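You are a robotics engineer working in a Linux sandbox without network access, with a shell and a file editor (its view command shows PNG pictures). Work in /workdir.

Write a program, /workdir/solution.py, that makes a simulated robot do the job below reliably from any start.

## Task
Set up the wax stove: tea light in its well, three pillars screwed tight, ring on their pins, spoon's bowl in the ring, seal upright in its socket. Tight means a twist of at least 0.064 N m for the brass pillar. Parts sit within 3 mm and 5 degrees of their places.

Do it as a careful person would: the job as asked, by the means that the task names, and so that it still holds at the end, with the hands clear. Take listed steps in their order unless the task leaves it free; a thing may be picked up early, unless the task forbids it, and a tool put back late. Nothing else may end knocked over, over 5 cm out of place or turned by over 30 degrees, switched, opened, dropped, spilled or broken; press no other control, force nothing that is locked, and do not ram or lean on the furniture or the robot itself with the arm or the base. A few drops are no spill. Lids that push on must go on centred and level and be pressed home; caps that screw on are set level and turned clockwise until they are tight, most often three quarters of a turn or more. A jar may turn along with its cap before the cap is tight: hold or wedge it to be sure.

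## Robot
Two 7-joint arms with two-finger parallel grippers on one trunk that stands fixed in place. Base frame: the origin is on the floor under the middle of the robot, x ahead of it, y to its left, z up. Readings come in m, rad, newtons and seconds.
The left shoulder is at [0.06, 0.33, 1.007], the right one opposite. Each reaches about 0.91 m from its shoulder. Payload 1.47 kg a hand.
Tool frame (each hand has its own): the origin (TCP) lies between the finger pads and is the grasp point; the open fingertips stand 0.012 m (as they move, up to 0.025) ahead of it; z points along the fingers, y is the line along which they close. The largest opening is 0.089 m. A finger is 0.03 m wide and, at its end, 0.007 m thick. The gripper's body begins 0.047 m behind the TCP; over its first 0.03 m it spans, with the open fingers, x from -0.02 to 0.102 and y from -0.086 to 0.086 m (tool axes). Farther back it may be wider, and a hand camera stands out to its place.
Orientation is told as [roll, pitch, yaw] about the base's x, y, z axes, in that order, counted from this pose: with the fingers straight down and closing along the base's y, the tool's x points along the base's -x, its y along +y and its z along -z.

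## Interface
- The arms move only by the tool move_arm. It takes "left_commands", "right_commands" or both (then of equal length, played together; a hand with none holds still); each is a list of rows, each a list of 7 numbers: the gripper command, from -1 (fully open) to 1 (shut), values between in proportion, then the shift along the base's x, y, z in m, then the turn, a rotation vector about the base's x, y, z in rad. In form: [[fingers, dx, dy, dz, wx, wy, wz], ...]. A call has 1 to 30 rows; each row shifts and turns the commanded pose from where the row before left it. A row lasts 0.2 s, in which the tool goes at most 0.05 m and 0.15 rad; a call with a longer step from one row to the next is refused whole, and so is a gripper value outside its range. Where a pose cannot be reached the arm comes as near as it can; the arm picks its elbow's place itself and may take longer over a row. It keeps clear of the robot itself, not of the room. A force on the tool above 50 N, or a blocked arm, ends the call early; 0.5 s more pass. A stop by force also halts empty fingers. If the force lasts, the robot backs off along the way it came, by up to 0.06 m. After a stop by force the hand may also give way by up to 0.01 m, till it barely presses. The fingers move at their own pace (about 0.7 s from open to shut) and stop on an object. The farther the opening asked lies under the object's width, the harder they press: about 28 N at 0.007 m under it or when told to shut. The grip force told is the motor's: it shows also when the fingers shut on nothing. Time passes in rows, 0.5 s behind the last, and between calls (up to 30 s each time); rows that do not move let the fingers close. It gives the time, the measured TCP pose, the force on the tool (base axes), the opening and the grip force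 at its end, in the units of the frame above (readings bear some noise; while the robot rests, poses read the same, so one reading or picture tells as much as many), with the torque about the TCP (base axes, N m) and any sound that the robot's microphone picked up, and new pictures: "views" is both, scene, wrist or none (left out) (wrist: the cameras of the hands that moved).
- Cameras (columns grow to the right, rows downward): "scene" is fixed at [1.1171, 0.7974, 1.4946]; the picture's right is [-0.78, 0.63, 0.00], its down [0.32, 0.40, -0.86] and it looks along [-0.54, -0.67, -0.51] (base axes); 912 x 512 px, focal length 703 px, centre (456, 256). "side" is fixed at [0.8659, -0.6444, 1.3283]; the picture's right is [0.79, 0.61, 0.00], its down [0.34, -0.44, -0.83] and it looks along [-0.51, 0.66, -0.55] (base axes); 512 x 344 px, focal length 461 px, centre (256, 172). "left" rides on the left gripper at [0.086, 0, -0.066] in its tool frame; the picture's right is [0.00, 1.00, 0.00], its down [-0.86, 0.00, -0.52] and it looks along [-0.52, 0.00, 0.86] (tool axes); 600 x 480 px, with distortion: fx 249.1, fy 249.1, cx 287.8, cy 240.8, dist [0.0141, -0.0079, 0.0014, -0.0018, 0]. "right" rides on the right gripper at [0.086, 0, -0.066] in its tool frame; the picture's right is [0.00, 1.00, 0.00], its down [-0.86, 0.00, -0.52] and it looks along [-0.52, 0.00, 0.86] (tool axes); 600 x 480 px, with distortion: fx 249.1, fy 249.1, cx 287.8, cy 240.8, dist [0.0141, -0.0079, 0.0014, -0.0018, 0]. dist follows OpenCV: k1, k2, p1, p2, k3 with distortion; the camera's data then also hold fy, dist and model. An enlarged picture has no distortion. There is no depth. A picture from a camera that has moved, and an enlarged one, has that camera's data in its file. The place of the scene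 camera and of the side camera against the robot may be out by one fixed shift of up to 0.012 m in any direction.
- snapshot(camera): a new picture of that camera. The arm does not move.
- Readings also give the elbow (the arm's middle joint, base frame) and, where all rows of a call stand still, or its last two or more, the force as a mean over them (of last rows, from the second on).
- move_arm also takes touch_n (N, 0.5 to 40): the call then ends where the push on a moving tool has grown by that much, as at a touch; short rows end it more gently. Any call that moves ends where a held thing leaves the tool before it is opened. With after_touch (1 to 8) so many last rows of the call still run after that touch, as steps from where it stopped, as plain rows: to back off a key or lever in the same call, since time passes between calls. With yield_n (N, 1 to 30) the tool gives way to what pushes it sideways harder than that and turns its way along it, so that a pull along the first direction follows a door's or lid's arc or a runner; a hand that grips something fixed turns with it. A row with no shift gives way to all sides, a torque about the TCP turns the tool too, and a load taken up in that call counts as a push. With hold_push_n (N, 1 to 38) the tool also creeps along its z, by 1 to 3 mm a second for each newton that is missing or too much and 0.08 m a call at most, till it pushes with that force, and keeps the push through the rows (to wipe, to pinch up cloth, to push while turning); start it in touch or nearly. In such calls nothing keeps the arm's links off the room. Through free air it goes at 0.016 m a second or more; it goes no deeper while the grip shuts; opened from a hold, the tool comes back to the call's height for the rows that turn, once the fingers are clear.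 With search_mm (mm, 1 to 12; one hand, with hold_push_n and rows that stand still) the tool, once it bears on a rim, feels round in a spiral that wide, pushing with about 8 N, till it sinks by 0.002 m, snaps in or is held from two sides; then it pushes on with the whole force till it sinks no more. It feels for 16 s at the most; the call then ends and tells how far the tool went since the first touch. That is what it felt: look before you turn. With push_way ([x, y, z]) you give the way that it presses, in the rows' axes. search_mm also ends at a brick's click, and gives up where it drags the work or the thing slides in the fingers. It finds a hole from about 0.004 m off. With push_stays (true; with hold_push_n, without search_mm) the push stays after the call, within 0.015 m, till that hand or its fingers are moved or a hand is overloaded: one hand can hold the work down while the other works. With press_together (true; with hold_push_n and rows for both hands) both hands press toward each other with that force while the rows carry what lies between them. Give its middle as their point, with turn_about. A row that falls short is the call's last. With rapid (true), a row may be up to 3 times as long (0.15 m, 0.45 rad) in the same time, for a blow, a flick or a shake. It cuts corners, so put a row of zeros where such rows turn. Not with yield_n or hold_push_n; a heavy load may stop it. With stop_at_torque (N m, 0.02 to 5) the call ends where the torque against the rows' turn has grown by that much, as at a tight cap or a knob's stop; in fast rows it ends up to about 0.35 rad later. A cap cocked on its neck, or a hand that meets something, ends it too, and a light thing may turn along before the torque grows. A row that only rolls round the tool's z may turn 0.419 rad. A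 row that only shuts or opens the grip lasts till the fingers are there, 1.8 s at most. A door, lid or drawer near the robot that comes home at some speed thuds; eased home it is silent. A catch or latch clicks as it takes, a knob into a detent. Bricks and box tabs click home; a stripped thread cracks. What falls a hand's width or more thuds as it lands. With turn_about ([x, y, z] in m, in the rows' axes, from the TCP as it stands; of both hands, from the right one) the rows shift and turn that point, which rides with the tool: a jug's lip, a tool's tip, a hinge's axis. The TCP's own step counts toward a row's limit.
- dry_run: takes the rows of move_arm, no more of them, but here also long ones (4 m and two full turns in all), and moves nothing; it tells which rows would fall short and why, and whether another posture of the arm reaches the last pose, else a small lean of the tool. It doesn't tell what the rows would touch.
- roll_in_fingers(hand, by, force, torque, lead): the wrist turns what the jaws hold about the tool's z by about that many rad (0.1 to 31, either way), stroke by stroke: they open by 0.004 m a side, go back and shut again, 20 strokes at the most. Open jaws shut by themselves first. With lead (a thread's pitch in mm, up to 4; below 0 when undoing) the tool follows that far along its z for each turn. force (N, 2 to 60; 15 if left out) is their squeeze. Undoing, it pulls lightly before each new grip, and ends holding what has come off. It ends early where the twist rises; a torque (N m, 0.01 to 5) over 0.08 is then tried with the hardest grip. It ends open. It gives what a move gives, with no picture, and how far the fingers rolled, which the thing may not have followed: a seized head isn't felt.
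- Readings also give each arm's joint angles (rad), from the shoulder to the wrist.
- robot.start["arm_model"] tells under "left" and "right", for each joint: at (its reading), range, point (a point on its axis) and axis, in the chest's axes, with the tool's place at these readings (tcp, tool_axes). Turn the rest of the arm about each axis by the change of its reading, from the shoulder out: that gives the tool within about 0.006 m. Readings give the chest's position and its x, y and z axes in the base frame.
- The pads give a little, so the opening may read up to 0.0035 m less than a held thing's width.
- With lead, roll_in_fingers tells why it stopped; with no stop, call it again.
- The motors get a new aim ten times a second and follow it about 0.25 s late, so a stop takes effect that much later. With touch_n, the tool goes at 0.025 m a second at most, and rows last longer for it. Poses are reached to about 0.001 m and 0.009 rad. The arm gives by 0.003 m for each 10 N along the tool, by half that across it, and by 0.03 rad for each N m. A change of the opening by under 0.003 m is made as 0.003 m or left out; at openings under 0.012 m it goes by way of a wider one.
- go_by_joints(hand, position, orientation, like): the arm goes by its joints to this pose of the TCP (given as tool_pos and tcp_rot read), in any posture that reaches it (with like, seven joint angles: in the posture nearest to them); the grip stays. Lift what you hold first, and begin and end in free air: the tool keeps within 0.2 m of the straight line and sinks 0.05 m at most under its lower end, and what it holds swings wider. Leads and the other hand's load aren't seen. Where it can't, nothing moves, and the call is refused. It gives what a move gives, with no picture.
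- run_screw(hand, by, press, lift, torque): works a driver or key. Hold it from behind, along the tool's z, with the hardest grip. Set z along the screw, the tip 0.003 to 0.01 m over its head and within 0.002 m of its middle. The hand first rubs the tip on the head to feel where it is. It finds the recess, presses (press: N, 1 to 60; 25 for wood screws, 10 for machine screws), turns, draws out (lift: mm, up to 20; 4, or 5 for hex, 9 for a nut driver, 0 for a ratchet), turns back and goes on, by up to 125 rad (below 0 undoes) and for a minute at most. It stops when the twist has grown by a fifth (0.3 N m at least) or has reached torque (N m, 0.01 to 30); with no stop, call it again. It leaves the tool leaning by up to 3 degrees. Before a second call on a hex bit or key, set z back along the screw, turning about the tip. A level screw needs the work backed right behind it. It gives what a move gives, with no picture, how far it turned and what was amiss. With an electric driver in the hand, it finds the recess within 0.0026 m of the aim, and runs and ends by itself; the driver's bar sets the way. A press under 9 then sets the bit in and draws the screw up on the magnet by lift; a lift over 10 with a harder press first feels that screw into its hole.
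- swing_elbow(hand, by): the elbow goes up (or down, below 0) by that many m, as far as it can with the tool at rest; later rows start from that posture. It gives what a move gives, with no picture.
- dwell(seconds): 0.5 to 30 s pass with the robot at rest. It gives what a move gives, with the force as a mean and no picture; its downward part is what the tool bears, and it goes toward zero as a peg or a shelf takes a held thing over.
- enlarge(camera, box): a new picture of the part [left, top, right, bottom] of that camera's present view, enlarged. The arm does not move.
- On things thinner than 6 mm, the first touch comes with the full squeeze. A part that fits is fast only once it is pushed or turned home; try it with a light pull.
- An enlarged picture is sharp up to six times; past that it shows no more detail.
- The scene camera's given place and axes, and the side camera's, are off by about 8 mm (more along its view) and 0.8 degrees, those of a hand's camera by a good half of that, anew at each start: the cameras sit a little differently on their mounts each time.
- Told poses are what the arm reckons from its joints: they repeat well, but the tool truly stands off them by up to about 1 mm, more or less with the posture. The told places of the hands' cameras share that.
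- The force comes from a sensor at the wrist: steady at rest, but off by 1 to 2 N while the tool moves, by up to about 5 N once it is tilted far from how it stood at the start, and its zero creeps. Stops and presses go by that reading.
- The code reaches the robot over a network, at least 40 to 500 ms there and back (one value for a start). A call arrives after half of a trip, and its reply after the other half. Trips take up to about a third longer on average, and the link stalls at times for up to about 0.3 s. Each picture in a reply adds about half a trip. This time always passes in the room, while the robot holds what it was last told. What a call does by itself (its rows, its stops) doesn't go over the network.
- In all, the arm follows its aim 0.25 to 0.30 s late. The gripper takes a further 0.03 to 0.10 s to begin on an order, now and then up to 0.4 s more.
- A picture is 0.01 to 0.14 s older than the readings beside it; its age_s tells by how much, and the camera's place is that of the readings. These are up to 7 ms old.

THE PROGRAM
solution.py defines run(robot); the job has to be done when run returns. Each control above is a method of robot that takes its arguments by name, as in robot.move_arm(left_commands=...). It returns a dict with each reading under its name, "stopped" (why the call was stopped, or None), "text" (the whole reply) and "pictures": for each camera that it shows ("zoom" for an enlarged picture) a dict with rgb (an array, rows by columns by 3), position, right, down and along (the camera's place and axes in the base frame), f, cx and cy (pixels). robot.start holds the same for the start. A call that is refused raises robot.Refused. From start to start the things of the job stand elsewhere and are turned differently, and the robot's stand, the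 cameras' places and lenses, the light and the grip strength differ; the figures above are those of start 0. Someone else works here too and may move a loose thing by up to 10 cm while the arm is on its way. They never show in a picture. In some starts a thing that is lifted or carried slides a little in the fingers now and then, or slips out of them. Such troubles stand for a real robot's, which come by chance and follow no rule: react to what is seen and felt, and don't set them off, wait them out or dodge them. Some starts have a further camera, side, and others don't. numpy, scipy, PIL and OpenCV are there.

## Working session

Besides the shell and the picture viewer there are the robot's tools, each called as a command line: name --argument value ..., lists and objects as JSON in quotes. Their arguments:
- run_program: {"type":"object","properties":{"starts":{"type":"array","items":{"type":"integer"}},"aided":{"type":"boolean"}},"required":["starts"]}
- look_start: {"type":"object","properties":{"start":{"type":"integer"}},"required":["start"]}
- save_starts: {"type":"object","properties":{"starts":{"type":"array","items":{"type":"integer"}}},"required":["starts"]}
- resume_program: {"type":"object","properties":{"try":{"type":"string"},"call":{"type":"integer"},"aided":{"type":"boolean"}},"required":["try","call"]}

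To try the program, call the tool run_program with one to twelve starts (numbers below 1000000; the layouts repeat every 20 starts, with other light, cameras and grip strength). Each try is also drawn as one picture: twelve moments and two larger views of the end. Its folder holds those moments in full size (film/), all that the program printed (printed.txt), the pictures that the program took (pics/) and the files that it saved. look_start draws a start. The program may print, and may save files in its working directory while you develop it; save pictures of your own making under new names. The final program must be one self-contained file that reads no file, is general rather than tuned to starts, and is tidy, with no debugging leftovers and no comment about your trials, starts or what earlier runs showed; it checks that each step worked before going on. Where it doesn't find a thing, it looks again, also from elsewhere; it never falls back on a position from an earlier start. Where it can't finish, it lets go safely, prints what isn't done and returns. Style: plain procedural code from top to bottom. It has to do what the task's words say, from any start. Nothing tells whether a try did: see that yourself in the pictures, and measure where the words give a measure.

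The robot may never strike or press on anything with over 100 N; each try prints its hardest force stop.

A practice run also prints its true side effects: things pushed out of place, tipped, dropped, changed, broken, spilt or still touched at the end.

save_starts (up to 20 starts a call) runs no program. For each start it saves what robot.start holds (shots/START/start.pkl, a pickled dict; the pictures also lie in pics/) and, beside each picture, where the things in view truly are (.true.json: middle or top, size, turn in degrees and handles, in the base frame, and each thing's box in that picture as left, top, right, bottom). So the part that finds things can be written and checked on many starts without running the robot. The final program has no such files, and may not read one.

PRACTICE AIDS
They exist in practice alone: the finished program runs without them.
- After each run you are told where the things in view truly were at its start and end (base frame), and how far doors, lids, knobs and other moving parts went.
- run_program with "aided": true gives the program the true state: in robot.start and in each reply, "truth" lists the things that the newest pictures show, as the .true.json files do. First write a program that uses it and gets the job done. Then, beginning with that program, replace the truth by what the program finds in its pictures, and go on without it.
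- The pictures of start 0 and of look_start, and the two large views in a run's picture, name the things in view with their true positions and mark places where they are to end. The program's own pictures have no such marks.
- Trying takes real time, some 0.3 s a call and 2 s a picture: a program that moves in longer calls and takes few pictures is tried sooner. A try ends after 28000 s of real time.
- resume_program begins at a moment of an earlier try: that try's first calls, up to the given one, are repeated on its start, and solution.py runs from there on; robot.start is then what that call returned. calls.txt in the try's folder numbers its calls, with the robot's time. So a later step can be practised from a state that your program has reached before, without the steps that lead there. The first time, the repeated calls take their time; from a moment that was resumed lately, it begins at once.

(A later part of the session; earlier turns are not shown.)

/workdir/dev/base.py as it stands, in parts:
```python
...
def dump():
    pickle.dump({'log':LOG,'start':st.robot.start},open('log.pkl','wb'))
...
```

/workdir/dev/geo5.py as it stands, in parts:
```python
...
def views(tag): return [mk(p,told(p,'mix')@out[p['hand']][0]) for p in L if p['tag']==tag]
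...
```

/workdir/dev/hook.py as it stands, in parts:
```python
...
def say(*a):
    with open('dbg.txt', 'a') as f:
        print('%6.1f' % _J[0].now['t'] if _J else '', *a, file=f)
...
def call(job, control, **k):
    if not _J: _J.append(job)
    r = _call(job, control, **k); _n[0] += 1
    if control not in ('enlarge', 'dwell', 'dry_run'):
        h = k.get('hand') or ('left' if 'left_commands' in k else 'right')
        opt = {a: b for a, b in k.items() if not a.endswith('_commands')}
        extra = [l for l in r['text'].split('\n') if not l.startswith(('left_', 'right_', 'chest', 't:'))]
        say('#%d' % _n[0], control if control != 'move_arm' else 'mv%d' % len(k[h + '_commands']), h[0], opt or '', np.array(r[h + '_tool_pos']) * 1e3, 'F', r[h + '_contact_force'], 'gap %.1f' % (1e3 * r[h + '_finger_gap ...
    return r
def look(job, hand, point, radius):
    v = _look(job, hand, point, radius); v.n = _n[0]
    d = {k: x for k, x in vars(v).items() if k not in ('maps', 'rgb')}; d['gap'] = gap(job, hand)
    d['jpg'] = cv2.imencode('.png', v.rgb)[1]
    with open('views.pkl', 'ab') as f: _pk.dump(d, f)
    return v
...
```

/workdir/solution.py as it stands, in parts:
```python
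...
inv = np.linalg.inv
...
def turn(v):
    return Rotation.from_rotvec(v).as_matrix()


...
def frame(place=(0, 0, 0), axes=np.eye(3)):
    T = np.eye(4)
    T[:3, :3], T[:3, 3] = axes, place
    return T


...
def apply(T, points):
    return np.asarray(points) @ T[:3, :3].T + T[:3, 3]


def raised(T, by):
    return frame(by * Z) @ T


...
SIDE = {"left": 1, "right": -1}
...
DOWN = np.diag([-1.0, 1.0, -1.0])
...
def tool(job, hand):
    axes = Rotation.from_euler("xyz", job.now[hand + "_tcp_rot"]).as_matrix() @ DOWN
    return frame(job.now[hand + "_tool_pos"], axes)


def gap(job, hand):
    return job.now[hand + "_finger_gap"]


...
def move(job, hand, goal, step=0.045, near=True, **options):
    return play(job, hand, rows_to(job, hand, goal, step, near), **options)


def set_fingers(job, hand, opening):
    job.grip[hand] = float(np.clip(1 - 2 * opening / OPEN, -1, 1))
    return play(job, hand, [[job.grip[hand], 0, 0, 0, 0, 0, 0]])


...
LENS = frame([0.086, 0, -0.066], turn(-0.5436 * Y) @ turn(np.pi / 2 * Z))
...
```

```bash
cd /workdir
grep -v -E "^ *[0-9.]+ #[0-9]+ mv[0-9]+ l  \[" runs/006_start5/dbg.txt | tail -n +12 | cut -c1-420
```

```text
  20.9 cal [ 2.05 -0.97 10.46 -3.41 -6.98  0.5   0.18  0.4   0.38 -1.15 -0.02  2.73] 0.09439275428273423
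  20.9 B [576.28  25.34 781.38] ax [0.02 0.06] yaw -14.8
  30.1    fit tea light [19, 22] [688.96 284.02 759.17] ax [0. 0.] yaw 0.0 q 0.86 moved [-0.04  0.02 -0.33]
  43.9 #33 mv1 l {'touch_n': 4} [689.7 288.4 789.9] F [0.3, -0.5, 0.3] gap 55.9 0.0 j7 -1.871  left joints allow a turn about the tool's z of: [1.745, -5.236]
  46.2 held [ 4.54  0.14 30.73] ax [-0.   -0.11] yaw -98.3
  49.1    fit tea light [39] [688.8  283.98 834.3 ] ax [0.07 0.57] yaw 0.1 q 0.65 moved [ 0.04 -0.61  0.53]
  49.1    inhand [ 5.14  0.01 30.2 ] ax [-0.51 -0.09] yaw -98.3
  54.6    inhand [ 4.57  0.19 30.74] ax [-0.1  -0.11] yaw -98.3
  61.5 at [-42.19  -0.22   2.51] ax [0.12 0.16] yaw 8.0
  63.5 #50 mv5 l {'touch_n': 3} [537.3  40.2 806.8] F [0.5, -0.3, 0.8] gap 37.9 27.5 j7 -1.47 stopped in row 5 (left hand): the force on the tool changed by as much as was asked; the commanded pose now lies on the row's line, as far along as the tool got left joints allow a turn about the tool's z of: [2.443, -5.061] stopped in row 5 (left hand): the force on the tool changed by as much as was asked; the commanded po
  64.7 at [-41.65  -0.28  -5.29] ax [0.12 0.16] yaw 8.0 [0.2, -0.2, 0.4]
  82.1 #52 mv3 l {'hold_push_n': 5, 'search_mm': 3} [535.1  40.8 806.8] F [-3.8, -6.7, 5.7] gap 37.9 28.1 j7 -1.461  left joints allow a turn about the tool's z of: [2.443, -5.061] the left tool went since the first touch: [-0.0021, 0.0007, 0.0001]
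  83.3 at [-43.54  -0.65  -5.22] ax [-0.    1.02] yaw 8.4 [-3.5, -6.7, 5.4]
  95.9    fit pillar [61, 64] [599.39 289.15 766.76] ax [-0. -0.] yaw 0.0 q 0.98 moved [ 0.39  0.15 -0.74]
 111.0 #77 mv1 l {'touch_n': 4} [599.  288.9 811.7] F [-0.1, -0.2, 0.0] gap 29.5 0.0 j7 -0.819  left joints allow a turn about the tool's z of: [2.443, -4.189]
 113.6 held [-0.17 -0.43 44.94] ax [0.06 0.11] yaw -35.1
 116.4    fit pillar [83] [598.4  289.05 841.38] ax [-0.77  0.59] yaw 0.0 q 0.92 moved [-0.56 -0.21 -0.48]
 116.4    inhand [-0.51  0.07 45.42] ax [-0.94  0.09] yaw -35.1
 121.7    fit pillar [87] [541.96  63.45 791.75] ax [-0.24  0.97] yaw -25.0 q 0.94 moved [-0.65 -0.17 -1.31]
 121.7    inhand [-0.35  0.21 46.25] ax [-0.81  0.08] yaw -35.1
 130.6 at [-1.22  0.01 11.01] [0.2, -0.1, -0.4] [0.03, 0.03, 0.0]
 132.2 #96 mv6 l {'touch_n': 3} [543.7  63.7 834.7] F [0.0, 0.0, -0.3] gap 11.5 28.1 j7 -0.752 stopped in row 4 (left hand): the force on the tool changed by as much as was asked; the commanded pose now lies on the row's line, as far along as the tool got left joints allow a turn about the tool's z of: [2.618, -4.189] stopped in row 4 (left hand): the force on the tool changed by as much as was asked; the commanded p
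 133.4 at [0.09 0.57 8.31] [0.2, -0.1, 0.0] [0.01, 0.03, 0.01]
 160.9 #99 roll_in_fingers l {'hand': 'left', 'by': 6.3, 'force': 15, 'torque': 0.1, 'lead': 0.8} [540.9  64.1 833.9] F [-0.2, 0.2, 0.0] gap 18.4 0.1 j7 -0.62  fingers rolled: 6.301 strokes: 4
 162.1 at [-2.31 -0.12  7.61] [-0.2, 0.2, 0.0] [-0.03, -0.02, 0.0]
 188.8 #102 roll_in_fingers l {'hand': 'left', 'by': 6.3, 'force': 15, 'torque': 0.1, 'lead': 0.8} [541.2  63.5 833.4] F [0.4, -0.1, 0.2] gap 18.4 0.1 j7 -0.557  fingers rolled: 6.301 strokes: 4
 190.0 at [-1.85 -0.3   7.12] [0.5, -0.1, 0.2] [0.02, 0.09, 0.01]
 217.4 #105 roll_in_fingers l {'hand': 'left', 'by': 6.3, 'force': 15, 'torque': 0.1, 'lead': 0.8} [541.1  64.2 832.5] F [0.1, -0.4, 0.1] gap 18.4 0.0 j7 -0.504  fingers rolled: 6.301 strokes: 4
 218.7 at [-2.3   0.31  6.22] [0.3, -0.2, 0.1] [0.05, 0.05, 0.0]
 233.5 #108 roll_in_fingers l {'hand': 'left', 'by': 6.3, 'force': 15, 'torque': 0.1, 'lead': 0.8} [541.5  63.9 832.6] F [0.1, -0.3, -0.1] gap 18.4 0.0 j7 -1.56 the twist at the wrist rose to the torque asked for fingers rolled: 1.92 strokes: 3 stopped: the twist at the wrist rose to the torque asked for
 234.7 at [-1.39 -0.7   6.41] [0.0, -0.3, -0.1] [0.06, 0.02, 0.0]
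 244.4    fit pillar [115, 118] [606.47 234.46 767.05] ax [ 0. -0.] yaw 0.0 q 0.95 moved [-0.53  0.46 -0.45]
 250.6 #123 mv1 l {'touch_n': 4} [606.6 234.5 812.7] F [-0.4, -0.2, 0.4] gap 29.5 0.1 j7 -0.475  left joints allow a turn about the tool's z of: [3.142, -4.189]
 253.2 held [ 0.08  0.1  45.65] ax [-0.11  0.11] yaw -41.2
 256.1    fit pillar [129] [605.61 234.72 841.26] ax [-0.26  0.23] yaw 0.1 q 0.89 moved [-0.57  0.45 -0.59]
 256.1    inhand [-0.64  0.13 46.24] ax [-0.45  0.1 ] yaw -41.2
 261.2    fit pillar [133] [507.63  29.63 792.69] ax [ 0.29 -0.97] yaw -23.6 q 0.71 moved [-0.62  1.02 -1.06]
 261.2    inhand [-1.11  0.23 46.71] ax [1.25 0.13] yaw -41.2
 270.1 at [ 1.43 -0.57 10.56] [-0.1, -0.2, -0.2] [0.04, -0.02, 0.0]
 271.7 #142 mv6 l {'touch_n': 3} [508.9  28.1 834.6] F [0.1, 0.0, 0.1] gap 11.5 27.5 j7 -0.415 stopped in row 4 (left hand): the force on the tool changed by as much as was asked; the commanded pose now lies on the row's line, as far along as the tool got left joints allow a turn about the tool's z of: [3.142, -4.189] stopped in row 4 (left hand): the force on the tool changed by as much as was asked; the commanded p
 272.9 at [ 1.38 -0.37  7.56] [0.0, 0.2, -0.2] [0.03, 0.03, 0.01]
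 280.3 #145 mv3 l {'hold_push_n': 5, 'search_mm': 3} [505.2  28.3 829. ] F [0.7, -0.7, 1.1] gap 11.5 28.3 j7 -0.415 stopped in row 3 (left hand): it sank and bears again, or is held from two sides; the commanded pose is now the measured one left joints allow a turn about the tool's z of: [3.142, -4.189] the left tool went since the first touch: [-0.0037, 0.0006, -0.0055] stopped in row 3 (left hand): it sank and bear
 281.5 at [-2.05 -1.37  1.96] [0.4, -0.3, 0.7] [0.02, 0.03, 0.01]
 308.5 #148 roll_in_fingers l {'hand': 'left', 'by': 6.3, 'force': 15, 'torque': 0.1, 'lead': 0.8} [505.7  28.2 828.2] F [-0.3, -0.2, 0.3] gap 18.4 0.1 j7 -0.443  fingers rolled: 6.301 strokes: 4
 309.7 at [-1.65 -1.36  1.16] [-0.3, 0.0, 0.2] [0.01, -0.03, 0.01]
 336.7 #151 roll_in_fingers l {'hand': 'left', 'by': 6.3, 'force': 15, 'torque': 0.1, 'lead': 0.8} [504.9  28.6 828. ] F [-0.3, -0.6, -0.1] gap 18.4 0.1 j7 -0.463  fingers rolled: 6.301 strokes: 4
 337.9 at [-2.27 -1.38  0.96] [-0.2, -0.6, 0.0] [0.09, -0.03, 0.0]
 371.4 #154 roll_in_fingers l {'hand': 'left', 'by': 6.3, 'force': 15, 'torque': 0.1, 'lead': 0.8} [505.2  28.1 826.9] F [0.4, -0.3, 0.1] gap 18.4 0.2 j7 -0.332 the twist at the wrist rose to the torque asked for fingers rolled: 5.934 strokes: 5 stopped: the twist at the wrist rose to the torque asked for
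 372.6 at [-1.52 -2.07 -0.13] [0.2, -0.2, 0.3] [0.04, 0.04, 0.01]
 383.9 #157 roll_in_fingers l {'hand': 'left', 'by': 6.3, 'force': 15, 'torque': 0.1, 'lead': 0.8} [505.2  28.  826.8] F [0.0, -0.2, 0.3] gap 18.4 0.1 j7 -0.382 the twist at the wrist rose to the torque asked for fingers rolled: 0.017 strokes: 2 stopped: the twist at the wrist rose to the torque asked for
 385.1 at [-1.49 -2.15 -0.23] [-0.1, -0.1, 0.4] [0.03, -0.01, 0.0]
 396.3    fit pillar [164, 167] [613.46 180.12 767.12] ax [ 0. -0.] yaw -0.0 q 0.99 moved [-0.54  0.12 -0.38]
 411.3 #180 mv1 l {'touch_n': 4} [613.1 180.4 812.1] F [-0.1, -0.7, 0.1] gap 29.5 0.0 j7 -0.473  left joints allow a turn about the tool's z of: [3.142, -4.189]
 413.8 held [ 0.69  0.07 44.88] ax [-0.11  0.  ] yaw -46.2
 416.7    fit pillar [186] [613.26 180.88 841.1 ] ax [-0.51  0.58] yaw 0.0 q 0.88 moved [-0.64  0.53 -0.81]
 416.7    inhand [-0.14  0.16 45.7 ] ax [-0.8  -0.01] yaw -46.2
 421.4    fit pillar [190] [557.17  17.31 792.33] ax [ 0.56 -0.76] yaw -17.2 q 0.75 moved [-0.76  1.18 -1.39]
 421.4    inhand [-0.7   0.22 46.28] ax [ 0.89 -0.01] yaw -46.2
 430.3 at [ 1.94  0.03 11.12] [0.1, -0.4, 0.1] [0.07, 0.02, 0.01]
 431.9 #199 mv6 l {'touch_n': 3} [558.1  15.9 834.2] F [-0.2, -0.4, 0.3] gap 12.0 28.1 j7 -0.431 stopped in row 4 (left hand): the force on the tool changed by as much as was asked; the commanded pose now lies on the row's line, as far along as the tool got left joints allow a turn about the tool's z of: [2.967, -4.189] stopped in row 4 (left hand): the force on the tool changed by as much as was asked; the commanded
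 433.1 at [2.01 0.15 7.92] [-0.2, -0.4, 0.4] [0.08, -0.03, 0.01]
 439.6 #202 mv3 l {'hold_push_n': 5, 'search_mm': 3} [553.4  16.1 828.6] F [0.2, -1.3, 1.3] gap 12.0 27.2 j7 -0.433 stopped in row 3 (left hand): it sank and bears again, or is held from two sides; the commanded pose is now the measured one left joints allow a turn about the tool's z of: [2.967, -4.189] the left tool went since the first touch: [-0.0049, 0.0002, -0.0055] stopped in row 3 (left hand): it sank and bear
 440.8 at [-2.35 -1.19  2.32] [0.1, -0.9, 0.4] [0.09, -0.07, 0.01]
 468.4 #205 roll_in_fingers l {'hand': 'left', 'by': 6.3, 'force': 15, 'torque': 0.1, 'lead': 0.8} [553.6  15.6 827.4] F [-0.3, -0.6, -0.1] gap 18.4 0.0 j7 -0.454  fingers rolled: 6.301 strokes: 4
 469.7 at [-2.   -1.82  1.13] [-0.4, -0.7, 0.0] [0.12, -0.06, 0.0]
 497.3 #208 roll_in_fingers l {'hand': 'left', 'by': 6.3, 'force': 15, 'torque': 0.1, 'lead': 0.8} [553.8  15.2 826.2] F [-0.5, -0.4, 0.2] gap 18.4 0.1 j7 -0.473  fingers rolled: 6.301 strokes: 4
 498.5 at [-1.67 -2.11 -0.07] [-0.5, -0.5, 0.3] [0.09, -0.07, 0.0]
 532.5 #211 roll_in_fingers l {'hand': 'left', 'by': 6.3, 'force': 15, 'torque': 0.1, 'lead': 0.8} [553.9  15.1 825.7] F [-0.2, -0.4, 0.2] gap 18.4 0.0 j7 -0.236 the twist at the wrist rose to the torque asked for fingers rolled: 5.794 strokes: 5 stopped: the twist at the wrist rose to the torque asked for
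 533.7 at [-1.26 -1.9  -0.57] [-0.2, -0.6, 0.1] [0.09, -0.05, 0.0]
 545.0 #214 roll_in_fingers l {'hand': 'left', 'by': 6.3, 'force': 15, 'torque': 0.1, 'lead': 0.8} [553.9  15.1 825.7] F [-0.1, -0.6, 0.7] gap 18.4 0.1 j7 -0.304 the twist at the wrist rose to the torque asked for fingers rolled: 0.017 strokes: 2 stopped: the twist at the wrist rose to the torque asked for
 546.2 at [-1.24 -1.99 -0.57] [0.1, -0.5, 0.6] [0.08, 0.01, 0.0]
```

```bash
cd /workdir
sed -i "s/extra = \[l for l in r\['text'\].split('\\\\n') if not l.startswith(('left_', 'right_', 'chest', 't:'))\]/extra = [l for l in r['text'].split('\\\\n') if not l.startswith(('left_', 'right_', 'chest', 't:', 'stopped', 'left joints', 'right joints'))]/; s/r\['stopped'\] or '', \*extra/(r['stopped'] or '').replace('the force on the tool changed by as much as was asked; the commanded pose now lies on the row', 'TOUCH').replace('stopped in ', '')[:75].split(\"'s line\")[0], *extra/" dev/hook.py
cat > dev/x2.py <<'E'
def run(robot):
    st=robot.start
    job=SimpleNamespace(robot=robot,now=st,settled=False,grip={h:-1.0 for h in SIDE},mount={h:np.eye(4) for h in SIDE},shoulder={h:np.array([.06,.33*SIDE[h],1.007]) for h in SIDE})
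    h='left'
    for by,tq in [(-.5,.04),(-.5,.06),(-.5,.08),(-.5,.1),(-.5,.13),(2,.12),(2,.16),(2,.2),(2,.3),(2,.45),(2,.7)]:
        r=call(job,'roll_in_fingers',hand=h,by=by,force=15,torque=tq); say([t for t in r['truth'] if t['name'] in('marble stove base',)], [(t['centre'],t['yaw']) for t in r['truth'] if t['name']=='brass pillar'])
        r=robot.snapshot(camera='left'); say([(t['centre'],t['yaw']) for t in r['truth'] if t['name'] in ('brass pillar','marble stove base')])
    set_fingers(job,h,.03); move(job,h,raised(tool(job,h),.09))
    P=np.array([.45,.12,1.0])
    for i,(yaw,op) in enumerate([(np.pi/2,.089),(np.pi,.089),(np.pi,.025),(np.pi/2,.025)]):
        move(job,h,frame(P,turn(yaw*Z)@DOWN),near=False); set_fingers(job,h,op)
        if i==0:
            R=turn(np.pi/2*Z)@turn(-1.02*Y)@DOWN
            move(job,'right',frame(P+[0,0,.06]-R@apply(LENS,.38*Z),R),near=False)
        v=look(job,'right',P+[0,0,.06],.11)
        with open('hand.pkl','ab') as f: _pk.dump((v.rgb,inv(tool(job,h))@v.pose,v.f,v.centre,gap(job,h)),f)
E
cat src/[a-d]_*.py dev/hook.py dev/x2.py > solution.py; ls -l --time-style=full-iso runs/006_start5/{solution.py,dbg.txt,calls.txt}; grep -n roll runs/006_start5/calls.txt | tail -2
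```

```text
-rw-r--r-- 1 agent agent  4213 1970-01-01 00:00:00.000000000 +0000 runs/006_start5/calls.txt
-rw-r--r-- 1 agent agent 22665 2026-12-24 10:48:14.662891761 +0000 runs/006_start5/dbg.txt
-rw-r--r-- 1 agent agent 23027 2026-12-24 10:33:49.244490650 +0000 runs/006_start5/solution.py
211:211 532.5 s roll_in_fingers
214:214 545.0 s roll_in_fingers
```

resume_program --try "006_start5" --call 212 --aided true

```text
start 5: the program crashed; ended at 713 s after 29 calls; force stops 0; side effects: none; picture: runs/007_start5/film.png
truly, at the start (base frame, m): marble stove base middle [0.576, 0.025, 0.774], turned -15.0 degrees; tea light middle [0.689, 0.284, 0.768], turned 172.0 degrees; brass ring middle [0.583, -0.155, 0.783], turned -80.0 degrees; melting spoon middle [0.528, -0.331, 0.776], turned -89.0 degrees; wax seal middle [0.6, -0.344, 0.801], turned -151.0 degrees; brass pillar middle [0.599, 0.289, 0.796], turned -82.0 degrees; brass pillar middle [0.607, 0.234, 0.796], turned -82.0 degrees; brass pillar middle [0.614, 0.18, 0.796], turned -82.0 degrees; pillar tray middle [0.572, 0.23, 0.767], turned -82.0 degrees; spoon tray middle [0.563, -0.199, 0.772], turned -80.0 degrees; brush cap middle [0.75, -0.307, 0.768], turned 10.0 degrees
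truly, at the end (base frame, m): marble stove base middle [0.573, 0.025, 0.774], turned -15.0 degrees; tea light middle [0.533, 0.036, 0.784], turned 168.0 degrees; brass ring middle [0.583, -0.155, 0.783], turned -80.0 degrees; melting spoon middle [0.528, -0.331, 0.776], turned -89.0 degrees; wax seal middle [0.6, -0.344, 0.801], turned -151.0 degrees; brass pillar middle [0.54, 0.064, 0.81], turned 127.0 degrees; brass pillar middle [0.505, 0.028, 0.81], turned -106.0 degrees; brass pillar middle [0.553, 0.016, 0.81], turned -101.0 degrees; pillar tray middle [0.571, 0.23, 0.767], turned -82.0 degrees; spoon tray middle [0.563, -0.199, 0.772], turned -80.0 degrees
Traceback (most recent call last):
  File "solution.py", line 448, in run
    v=look(job,'right',P+[0,0,.06],.11)
  File "solution.py", line 423, in look
    v = _look(job, hand, point, radius); v.n = _n[0]
  File "solution.py", line 258, in look
    lens = job.robot.start["pictures"][hand]
           ~~~~~~~~~~~~~~~~~~~~~~~~~~~^^^^^^
KeyError: 'right'
```

```bash
cd /workdir && ls -la . src dev runs && cat runs/007_start5/dbg.txt | cut -c1-400
```

```text
.:
total 56
drwxr-xr-x  8 agent agent  4096 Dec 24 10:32 .
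drwxr-xr-x 22 root  root   4096 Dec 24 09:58 ..
drwxr-xr-x  2 agent agent  4096 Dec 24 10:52 dev
drwxr-xr-x  2 agent agent  4096 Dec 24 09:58 pics
drwxr-xr-x  8 agent agent  4096 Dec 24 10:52 runs
drwxr-xr-x 22 agent agent  4096 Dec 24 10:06 shots
-rw-r--r--  1 agent agent 19940 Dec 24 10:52 solution.py
drwxr-xr-x  2 agent agent  4096 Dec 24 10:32 src
drwxr-xr-x  3 agent agent  4096 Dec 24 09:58 start0

dev:
total 18756
drwxr-xr-x 2 agent agent    4096 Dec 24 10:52 .
drwxr-xr-x 8 agent agent    4096 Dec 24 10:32 ..
-rw-r--r-- 1 agent agent    2536 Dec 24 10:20 base.py
-rw-r--r-- 1 agent agent    2477 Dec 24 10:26 cal.py
-rw-r--r-- 1 agent agent    1370 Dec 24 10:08 e1.py
-rw-r--r-- 1 agent agent     931 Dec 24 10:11 e2.py
-rw-r--r-- 1 agent agent    2070 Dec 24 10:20 e3.py
-rw-r--r-- 1 agent agent    2643 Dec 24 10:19 eng.py
-rw-r--r-- 1 agent agent    2760 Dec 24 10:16 geo1.pkl
-rw-r--r-- 1 agent agent    4537 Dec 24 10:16 geo1.py
-rw-r--r-- 1 agent agent    1951 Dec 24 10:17 geo2.py
-rw-r--r-- 1 agent agent    1383 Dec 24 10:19 geo3.py
-rw-r--r-- 1 agent agent    1622 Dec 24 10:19 geo4.py
-rw-r--r-- 1 agent agent    3168 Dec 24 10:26 geo5.py
-rw-r--r-- 1 agent agent    1266 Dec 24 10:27 geo6.py
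-rw-r--r-- 1 agent agent    2760 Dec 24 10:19 geofit.py
-rw-r--r-- 1 agent agent    2209 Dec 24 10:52 hook.py
-rw-r--r-- 1 agent agent 1232903 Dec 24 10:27 m.png
-rw-r--r-- 1 agent agent 7979243 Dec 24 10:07 m0.png
-rw-r--r-- 1 agent agent 7247411 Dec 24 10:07 m1.png
-rw-r--r-- 1 agent agent  840246 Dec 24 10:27 m2.png
-rw-r--r-- 1 agent agent 1797097 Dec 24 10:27 m3.png
-rw-r--r-- 1 agent agent     680 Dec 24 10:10 mont.py
-rw-r--r-- 1 agent agent     671 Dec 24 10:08 truth.py
-rw-r--r-- 1 agent agent    4564 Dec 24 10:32 x1.py
-rw-r--r-- 1 agent agent    1267 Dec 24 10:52 x2.py

runs:
total 32
drwxr-xr-x 8 agent agent 4096 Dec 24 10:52 .
drwxr-xr-x 8 agent agent 4096 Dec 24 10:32 ..
drwxr-xr-x 3 agent agent 4096 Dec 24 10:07 002_start1
drwxr-xr-x 4 agent agent 4096 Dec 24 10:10 003_start0
drwxr-xr-x 4 agent agent 4096 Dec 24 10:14 004_start5
drwxr-xr-x 4 agent agent 4096 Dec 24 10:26 005_start3
drwxr-xr-x 4 agent agent 4096 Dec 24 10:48 006_start5
drwxr-xr-x 4 agent agent 4096 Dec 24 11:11 007_start5

src:
total 28
drwxr-xr-x 2 agent agent 4096 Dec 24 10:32 .
drwxr-xr-x 8 agent agent 4096 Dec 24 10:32 ..
-rw-r--r-- 1 agent agent 1986 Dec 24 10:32 a_head.py
-rw-r--r-- 1 agent agent 2539 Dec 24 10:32 b_parts.py
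-rw-r--r-- 1 agent agent 3844 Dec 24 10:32 c_arm.py
-rw-r--r-- 1 agent agent 8095 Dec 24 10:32 d_cam.py
 544.7 #1 roll_in_fingers l {'hand': 'left', 'by': -0.5, 'force': 15, 'torque': 0.04} [553.7  15.  825.8] F [-0.2, -0.7, 0.4] gap 18.4 0.0 j7 -0.237 the twist at the wrist rose to the torque asked for fingers rolled: 0.0 strokes: 2
 544.7 [{'name': 'marble stove base', 'centre': [0.574, 0.025, 0.774], 'size': [0.2, 0.1, 0.03], 'yaw': -15.0, 'tilt': 0, 'foot_top_z': [0.759, 0.789]}] [([0.54, 0.064, 0.81], 127.0), ([0.505, 0.028, 0.81], -106.0), ([0.554, 0.015, 0.81], -96.0)]
 544.7 [([0.574, 0.025, 0.774], -15.0), ([0.54, 0.064, 0.81], 127.0), ([0.505, 0.028, 0.81], -106.0), ([0.554, 0.015, 0.81], -96.0)]
 556.1 #2 roll_in_fingers l {'hand': 'left', 'by': -0.5, 'force': 15, 'torque': 0.06} [553.7  14.9 825.8] F [-0.6, -0.4, 0.5] gap 18.4 0.1 j7 -0.222 the twist at the wrist rose to the torque asked for fingers rolled: -0.017 strokes: 2
 556.1 [{'name': 'marble stove base', 'centre': [0.574, 0.025, 0.774], 'size': [0.2, 0.1, 0.03], 'yaw': -15.0, 'tilt': 0, 'foot_top_z': [0.759, 0.789]}] [([0.54, 0.064, 0.81], 127.0), ([0.505, 0.028, 0.81], -106.0), ([0.554, 0.015, 0.81], -95.0)]
 556.1 [([0.574, 0.025, 0.774], -15.0), ([0.54, 0.064, 0.81], 127.0), ([0.505, 0.028, 0.81], -106.0), ([0.554, 0.015, 0.81], -95.0)]
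 567.6 #3 roll_in_fingers l {'hand': 'left', 'by': -0.5, 'force': 15, 'torque': 0.08} [553.8  14.9 825.9] F [-0.2, -0.2, 0.5] gap 18.4 0.1 j7 -0.192 the twist at the wrist rose to the torque asked for fingers rolled: -0.017 strokes: 2
 567.6 [{'name': 'marble stove base', 'centre': [0.574, 0.025, 0.774], 'size': [0.2, 0.1, 0.03], 'yaw': -15.0, 'tilt': 0, 'foot_top_z': [0.759, 0.789]}] [([0.54, 0.064, 0.81], 127.0), ([0.505, 0.028, 0.81], -106.0), ([0.554, 0.015, 0.81], -92.0)]
 567.6 [([0.574, 0.025, 0.774], -15.0), ([0.54, 0.064, 0.81], 127.0), ([0.505, 0.028, 0.81], -106.0), ([0.554, 0.015, 0.81], -92.0)]
 573.9 #4 roll_in_fingers l {'hand': 'left', 'by': -0.5, 'force': 15, 'torque': 0.1} [553.9  15.1 825.9] F [-0.2, -0.5, 0.1] gap 18.4 0.0 j7 0.271  fingers rolled: -0.506 strokes: 1
 573.9 [{'name': 'marble stove base', 'centre': [0.574, 0.025, 0.774], 'size': [0.2, 0.1, 0.03], 'yaw': -15.0, 'tilt': 0, 'foot_top_z': [0.759, 0.789]}] [([0.54, 0.064, 0.81], 127.0), ([0.505, 0.028, 0.81], -106.0), ([0.554, 0.015, 0.81], -63.0)]
 573.9 [([0.574, 0.025, 0.774], -15.0), ([0.54, 0.064, 0.81], 127.0), ([0.505, 0.028, 0.81], -106.0), ([0.554, 0.015, 0.81], -63.0)]
 579.8 #5 roll_in_fingers l {'hand': 'left', 'by': -0.5, 'force': 15, 'torque': 0.13} [553.7  15.2 825.8] F [0.1, -0.3, 0.2] gap 18.4 0.1 j7 0.731  fingers rolled: -0.506 strokes: 1
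 579.8 [{'name': 'marble stove base', 'centre': [0.574, 0.025, 0.774], 'size': [0.2, 0.1, 0.03], 'yaw': -15.0, 'tilt': 0, 'foot_top_z': [0.759, 0.789]}] [([0.54, 0.064, 0.81], 127.0), ([0.505, 0.028, 0.81], -106.0), ([0.554, 0.015, 0.81], -35.0)]
 579.8 [([0.574, 0.025, 0.774], -15.0), ([0.54, 0.064, 0.81], 127.0), ([0.505, 0.028, 0.81], -106.0), ([0.554, 0.015, 0.81], -35.0)]
 587.8 #6 roll_in_fingers l {'hand': 'left', 'by': 2, 'force': 15, 'torque': 0.12} [553.4  16.5 826.4] F [0.1, -0.3, 0.2] gap 18.4 0.2 j7 -1.114  fingers rolled: 2.007 strokes: 2
 587.8 [{'name': 'marble stove base', 'centre': [0.574, 0.025, 0.774], 'size': [0.2, 0.1, 0.03], 'yaw': -15.0, 'tilt': 0, 'foot_top_z': [0.759, 0.789]}] [([0.54, 0.064, 0.81], 127.0), ([0.505, 0.028, 0.81], -106.0), ([0.554, 0.015, 0.81], -101.0)]
 587.8 [([0.574, 0.025, 0.774], -15.0), ([0.54, 0.064, 0.81], 127.0), ([0.505, 0.028, 0.81], -106.0), ([0.554, 0.015, 0.81], -101.0)]
 617.7 #7 roll_in_fingers l {'hand': 'left', 'by': 2, 'force': 15, 'torque': 0.16} [553.3  15.  826.2] F [-0.2, -0.2, 0.4] gap 18.4 0.0 j7 -2.108  fingers rolled: 2.007 strokes: 5
 617.7 [{'name': 'marble stove base', 'centre': [0.573, 0.025, 0.774], 'size': [0.2, 0.1, 0.03], 'yaw': -15.0, 'tilt': 0, 'foot_top_z': [0.759, 0.789]}] [([0.54, 0.064, 0.81], 127.0), ([0.505, 0.028, 0.81], -106.0), ([0.553, 0.015, 0.81], -101.0)]
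 617.7 [([0.573, 0.025, 0.774], -15.0), ([0.54, 0.064, 0.81], 127.0), ([0.505, 0.028, 0.81], -106.0), ([0.553, 0.015, 0.81], -101.0)]
 640.3 #8 roll_in_fingers l {'hand': 'left', 'by': 2, 'force': 15, 'torque': 0.2} [553.3  15.7 827. ] F [0.1, -0.7, -0.1] gap 18.7 0.1 j7 -1.991  fingers rolled: 2.007 strokes: 3
 640.3 [{'name': 'marble stove base', 'centre': [0.573, 0.025, 0.774], 'size': [0.2, 0.1, 0.03], 'yaw': -15.0, 'tilt': 0, 'foot_top_z': [0.759, 0.789]}] [([0.54, 0.064, 0.81], 127.0), ([0.505, 0.028, 0.81], -106.0), ([0.553, 0.016, 0.81], -101.0)]
 640.3 [([0.573, 0.025, 0.774], -15.0), ([0.54, 0.064, 0.81], 127.0), ([0.505, 0.028, 0.81], -106.0), ([0.553, 0.016, 0.81], -101.0)]
 656.1 #9 roll_in_fingers l {'hand': 'left', 'by': 2, 'force': 15, 'torque': 0.3} [553.2  15.8 827.2] F [-0.1, -0.7, 0.1] gap 18.4 0.2 j7 -2.848  fingers rolled: 2.007 strokes: 2
 656.1 [{'name': 'marble stove base', 'centre': [0.573, 0.025, 0.774], 'size': [0.2, 0.1, 0.03], 'yaw': -15.0, 'tilt': 0, 'foot_top_z': [0.759, 0.789]}] [([0.54, 0.064, 0.81], 127.0), ([0.505, 0.028, 0.81], -106.0), ([0.553, 0.016, 0.81], -101.0)]
 656.1 [([0.573, 0.025, 0.774], -15.0), ([0.54, 0.064, 0.81], 127.0), ([0.505, 0.028, 0.81], -106.0), ([0.553, 0.016, 0.81], -101.0)]
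 676.4 #10 roll_in_fingers l {'hand': 'left', 'by': 2, 'force': 15, 'torque': 0.45} [553.8  15.4 827.2] F [-0.3, -0.7, 0.5] gap 18.4 0.0 j7 -2.749  fingers rolled: 2.007 strokes: 2
 676.4 [{'name': 'marble stove base', 'centre': [0.573, 0.025, 0.774], 'size': [0.2, 0.1, 0.03], 'yaw': -15.0, 'tilt': 0, 'foot_top_z': [0.759, 0.789]}] [([0.54, 0.064, 0.81], 127.0), ([0.505, 0.028, 0.81], -106.0), ([0.553, 0.016, 0.81], -101.0)]
 676.4 [([0.573, 0.025, 0.774], -15.0), ([0.54, 0.064, 0.81], 127.0), ([0.505, 0.028, 0.81], -106.0), ([0.553, 0.016, 0.81], -101.0)]
 696.3 #11 roll_in_fingers l {'hand': 'left', 'by': 2, 'force': 15, 'torque': 0.7} [553.7  14.8 827. ] F [0.0, -0.3, -0.1] gap 18.4 0.1 j7 -2.646  fingers rolled: 2.007 strokes: 2
 696.3 [{'name': 'marble stove base', 'centre': [0.573, 0.025, 0.774], 'size': [0.2, 0.1, 0.03], 'yaw': -15.0, 'tilt': 0, 'foot_top_z': [0.759, 0.789]}] [([0.54, 0.064, 0.81], 127.0), ([0.505, 0.028, 0.81], -106.0), ([0.553, 0.016, 0.81], -101.0)]
 696.3 [([0.573, 0.025, 0.774], -15.0), ([0.54, 0.064, 0.81], 127.0), ([0.505, 0.028, 0.81], -106.0), ([0.553, 0.016, 0.81], -101.0)]
 697.8 #12 mv1 l  [553.8  14.8 827. ] F [0.0, -0.2, 0.0] gap 29.5 0.0 j7 -2.646 
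 698.9 #13 mv2 l  [553.8  15.1 917.3] F [-0.1, -0.4, 0.2] gap 29.5 0.0 j7 -2.707 
 702.7 #14 mv15 l  [450.1 120.3 999.4] F [0.1, -0.5, 0.2] gap 29.5 0.1 j7 -1.147 
 704.0 #15 mv1 l  [450.3 120.2 999.4] F [0.0, -0.8, 0.1] gap 88.8 0.0 j7 -1.148 
 710.8 #16 mv30 r  [ 437.6 -183.1 1099.2] F [-0.3, -0.9, 0.0] gap 88.8 0.2 j7 0.956 
 712.1 #17 mv3 r  [ 449.  -159.3 1100.2] F [-0.7, -0.9, -0.3] gap 88.8 0.1 j7 1.243 
```

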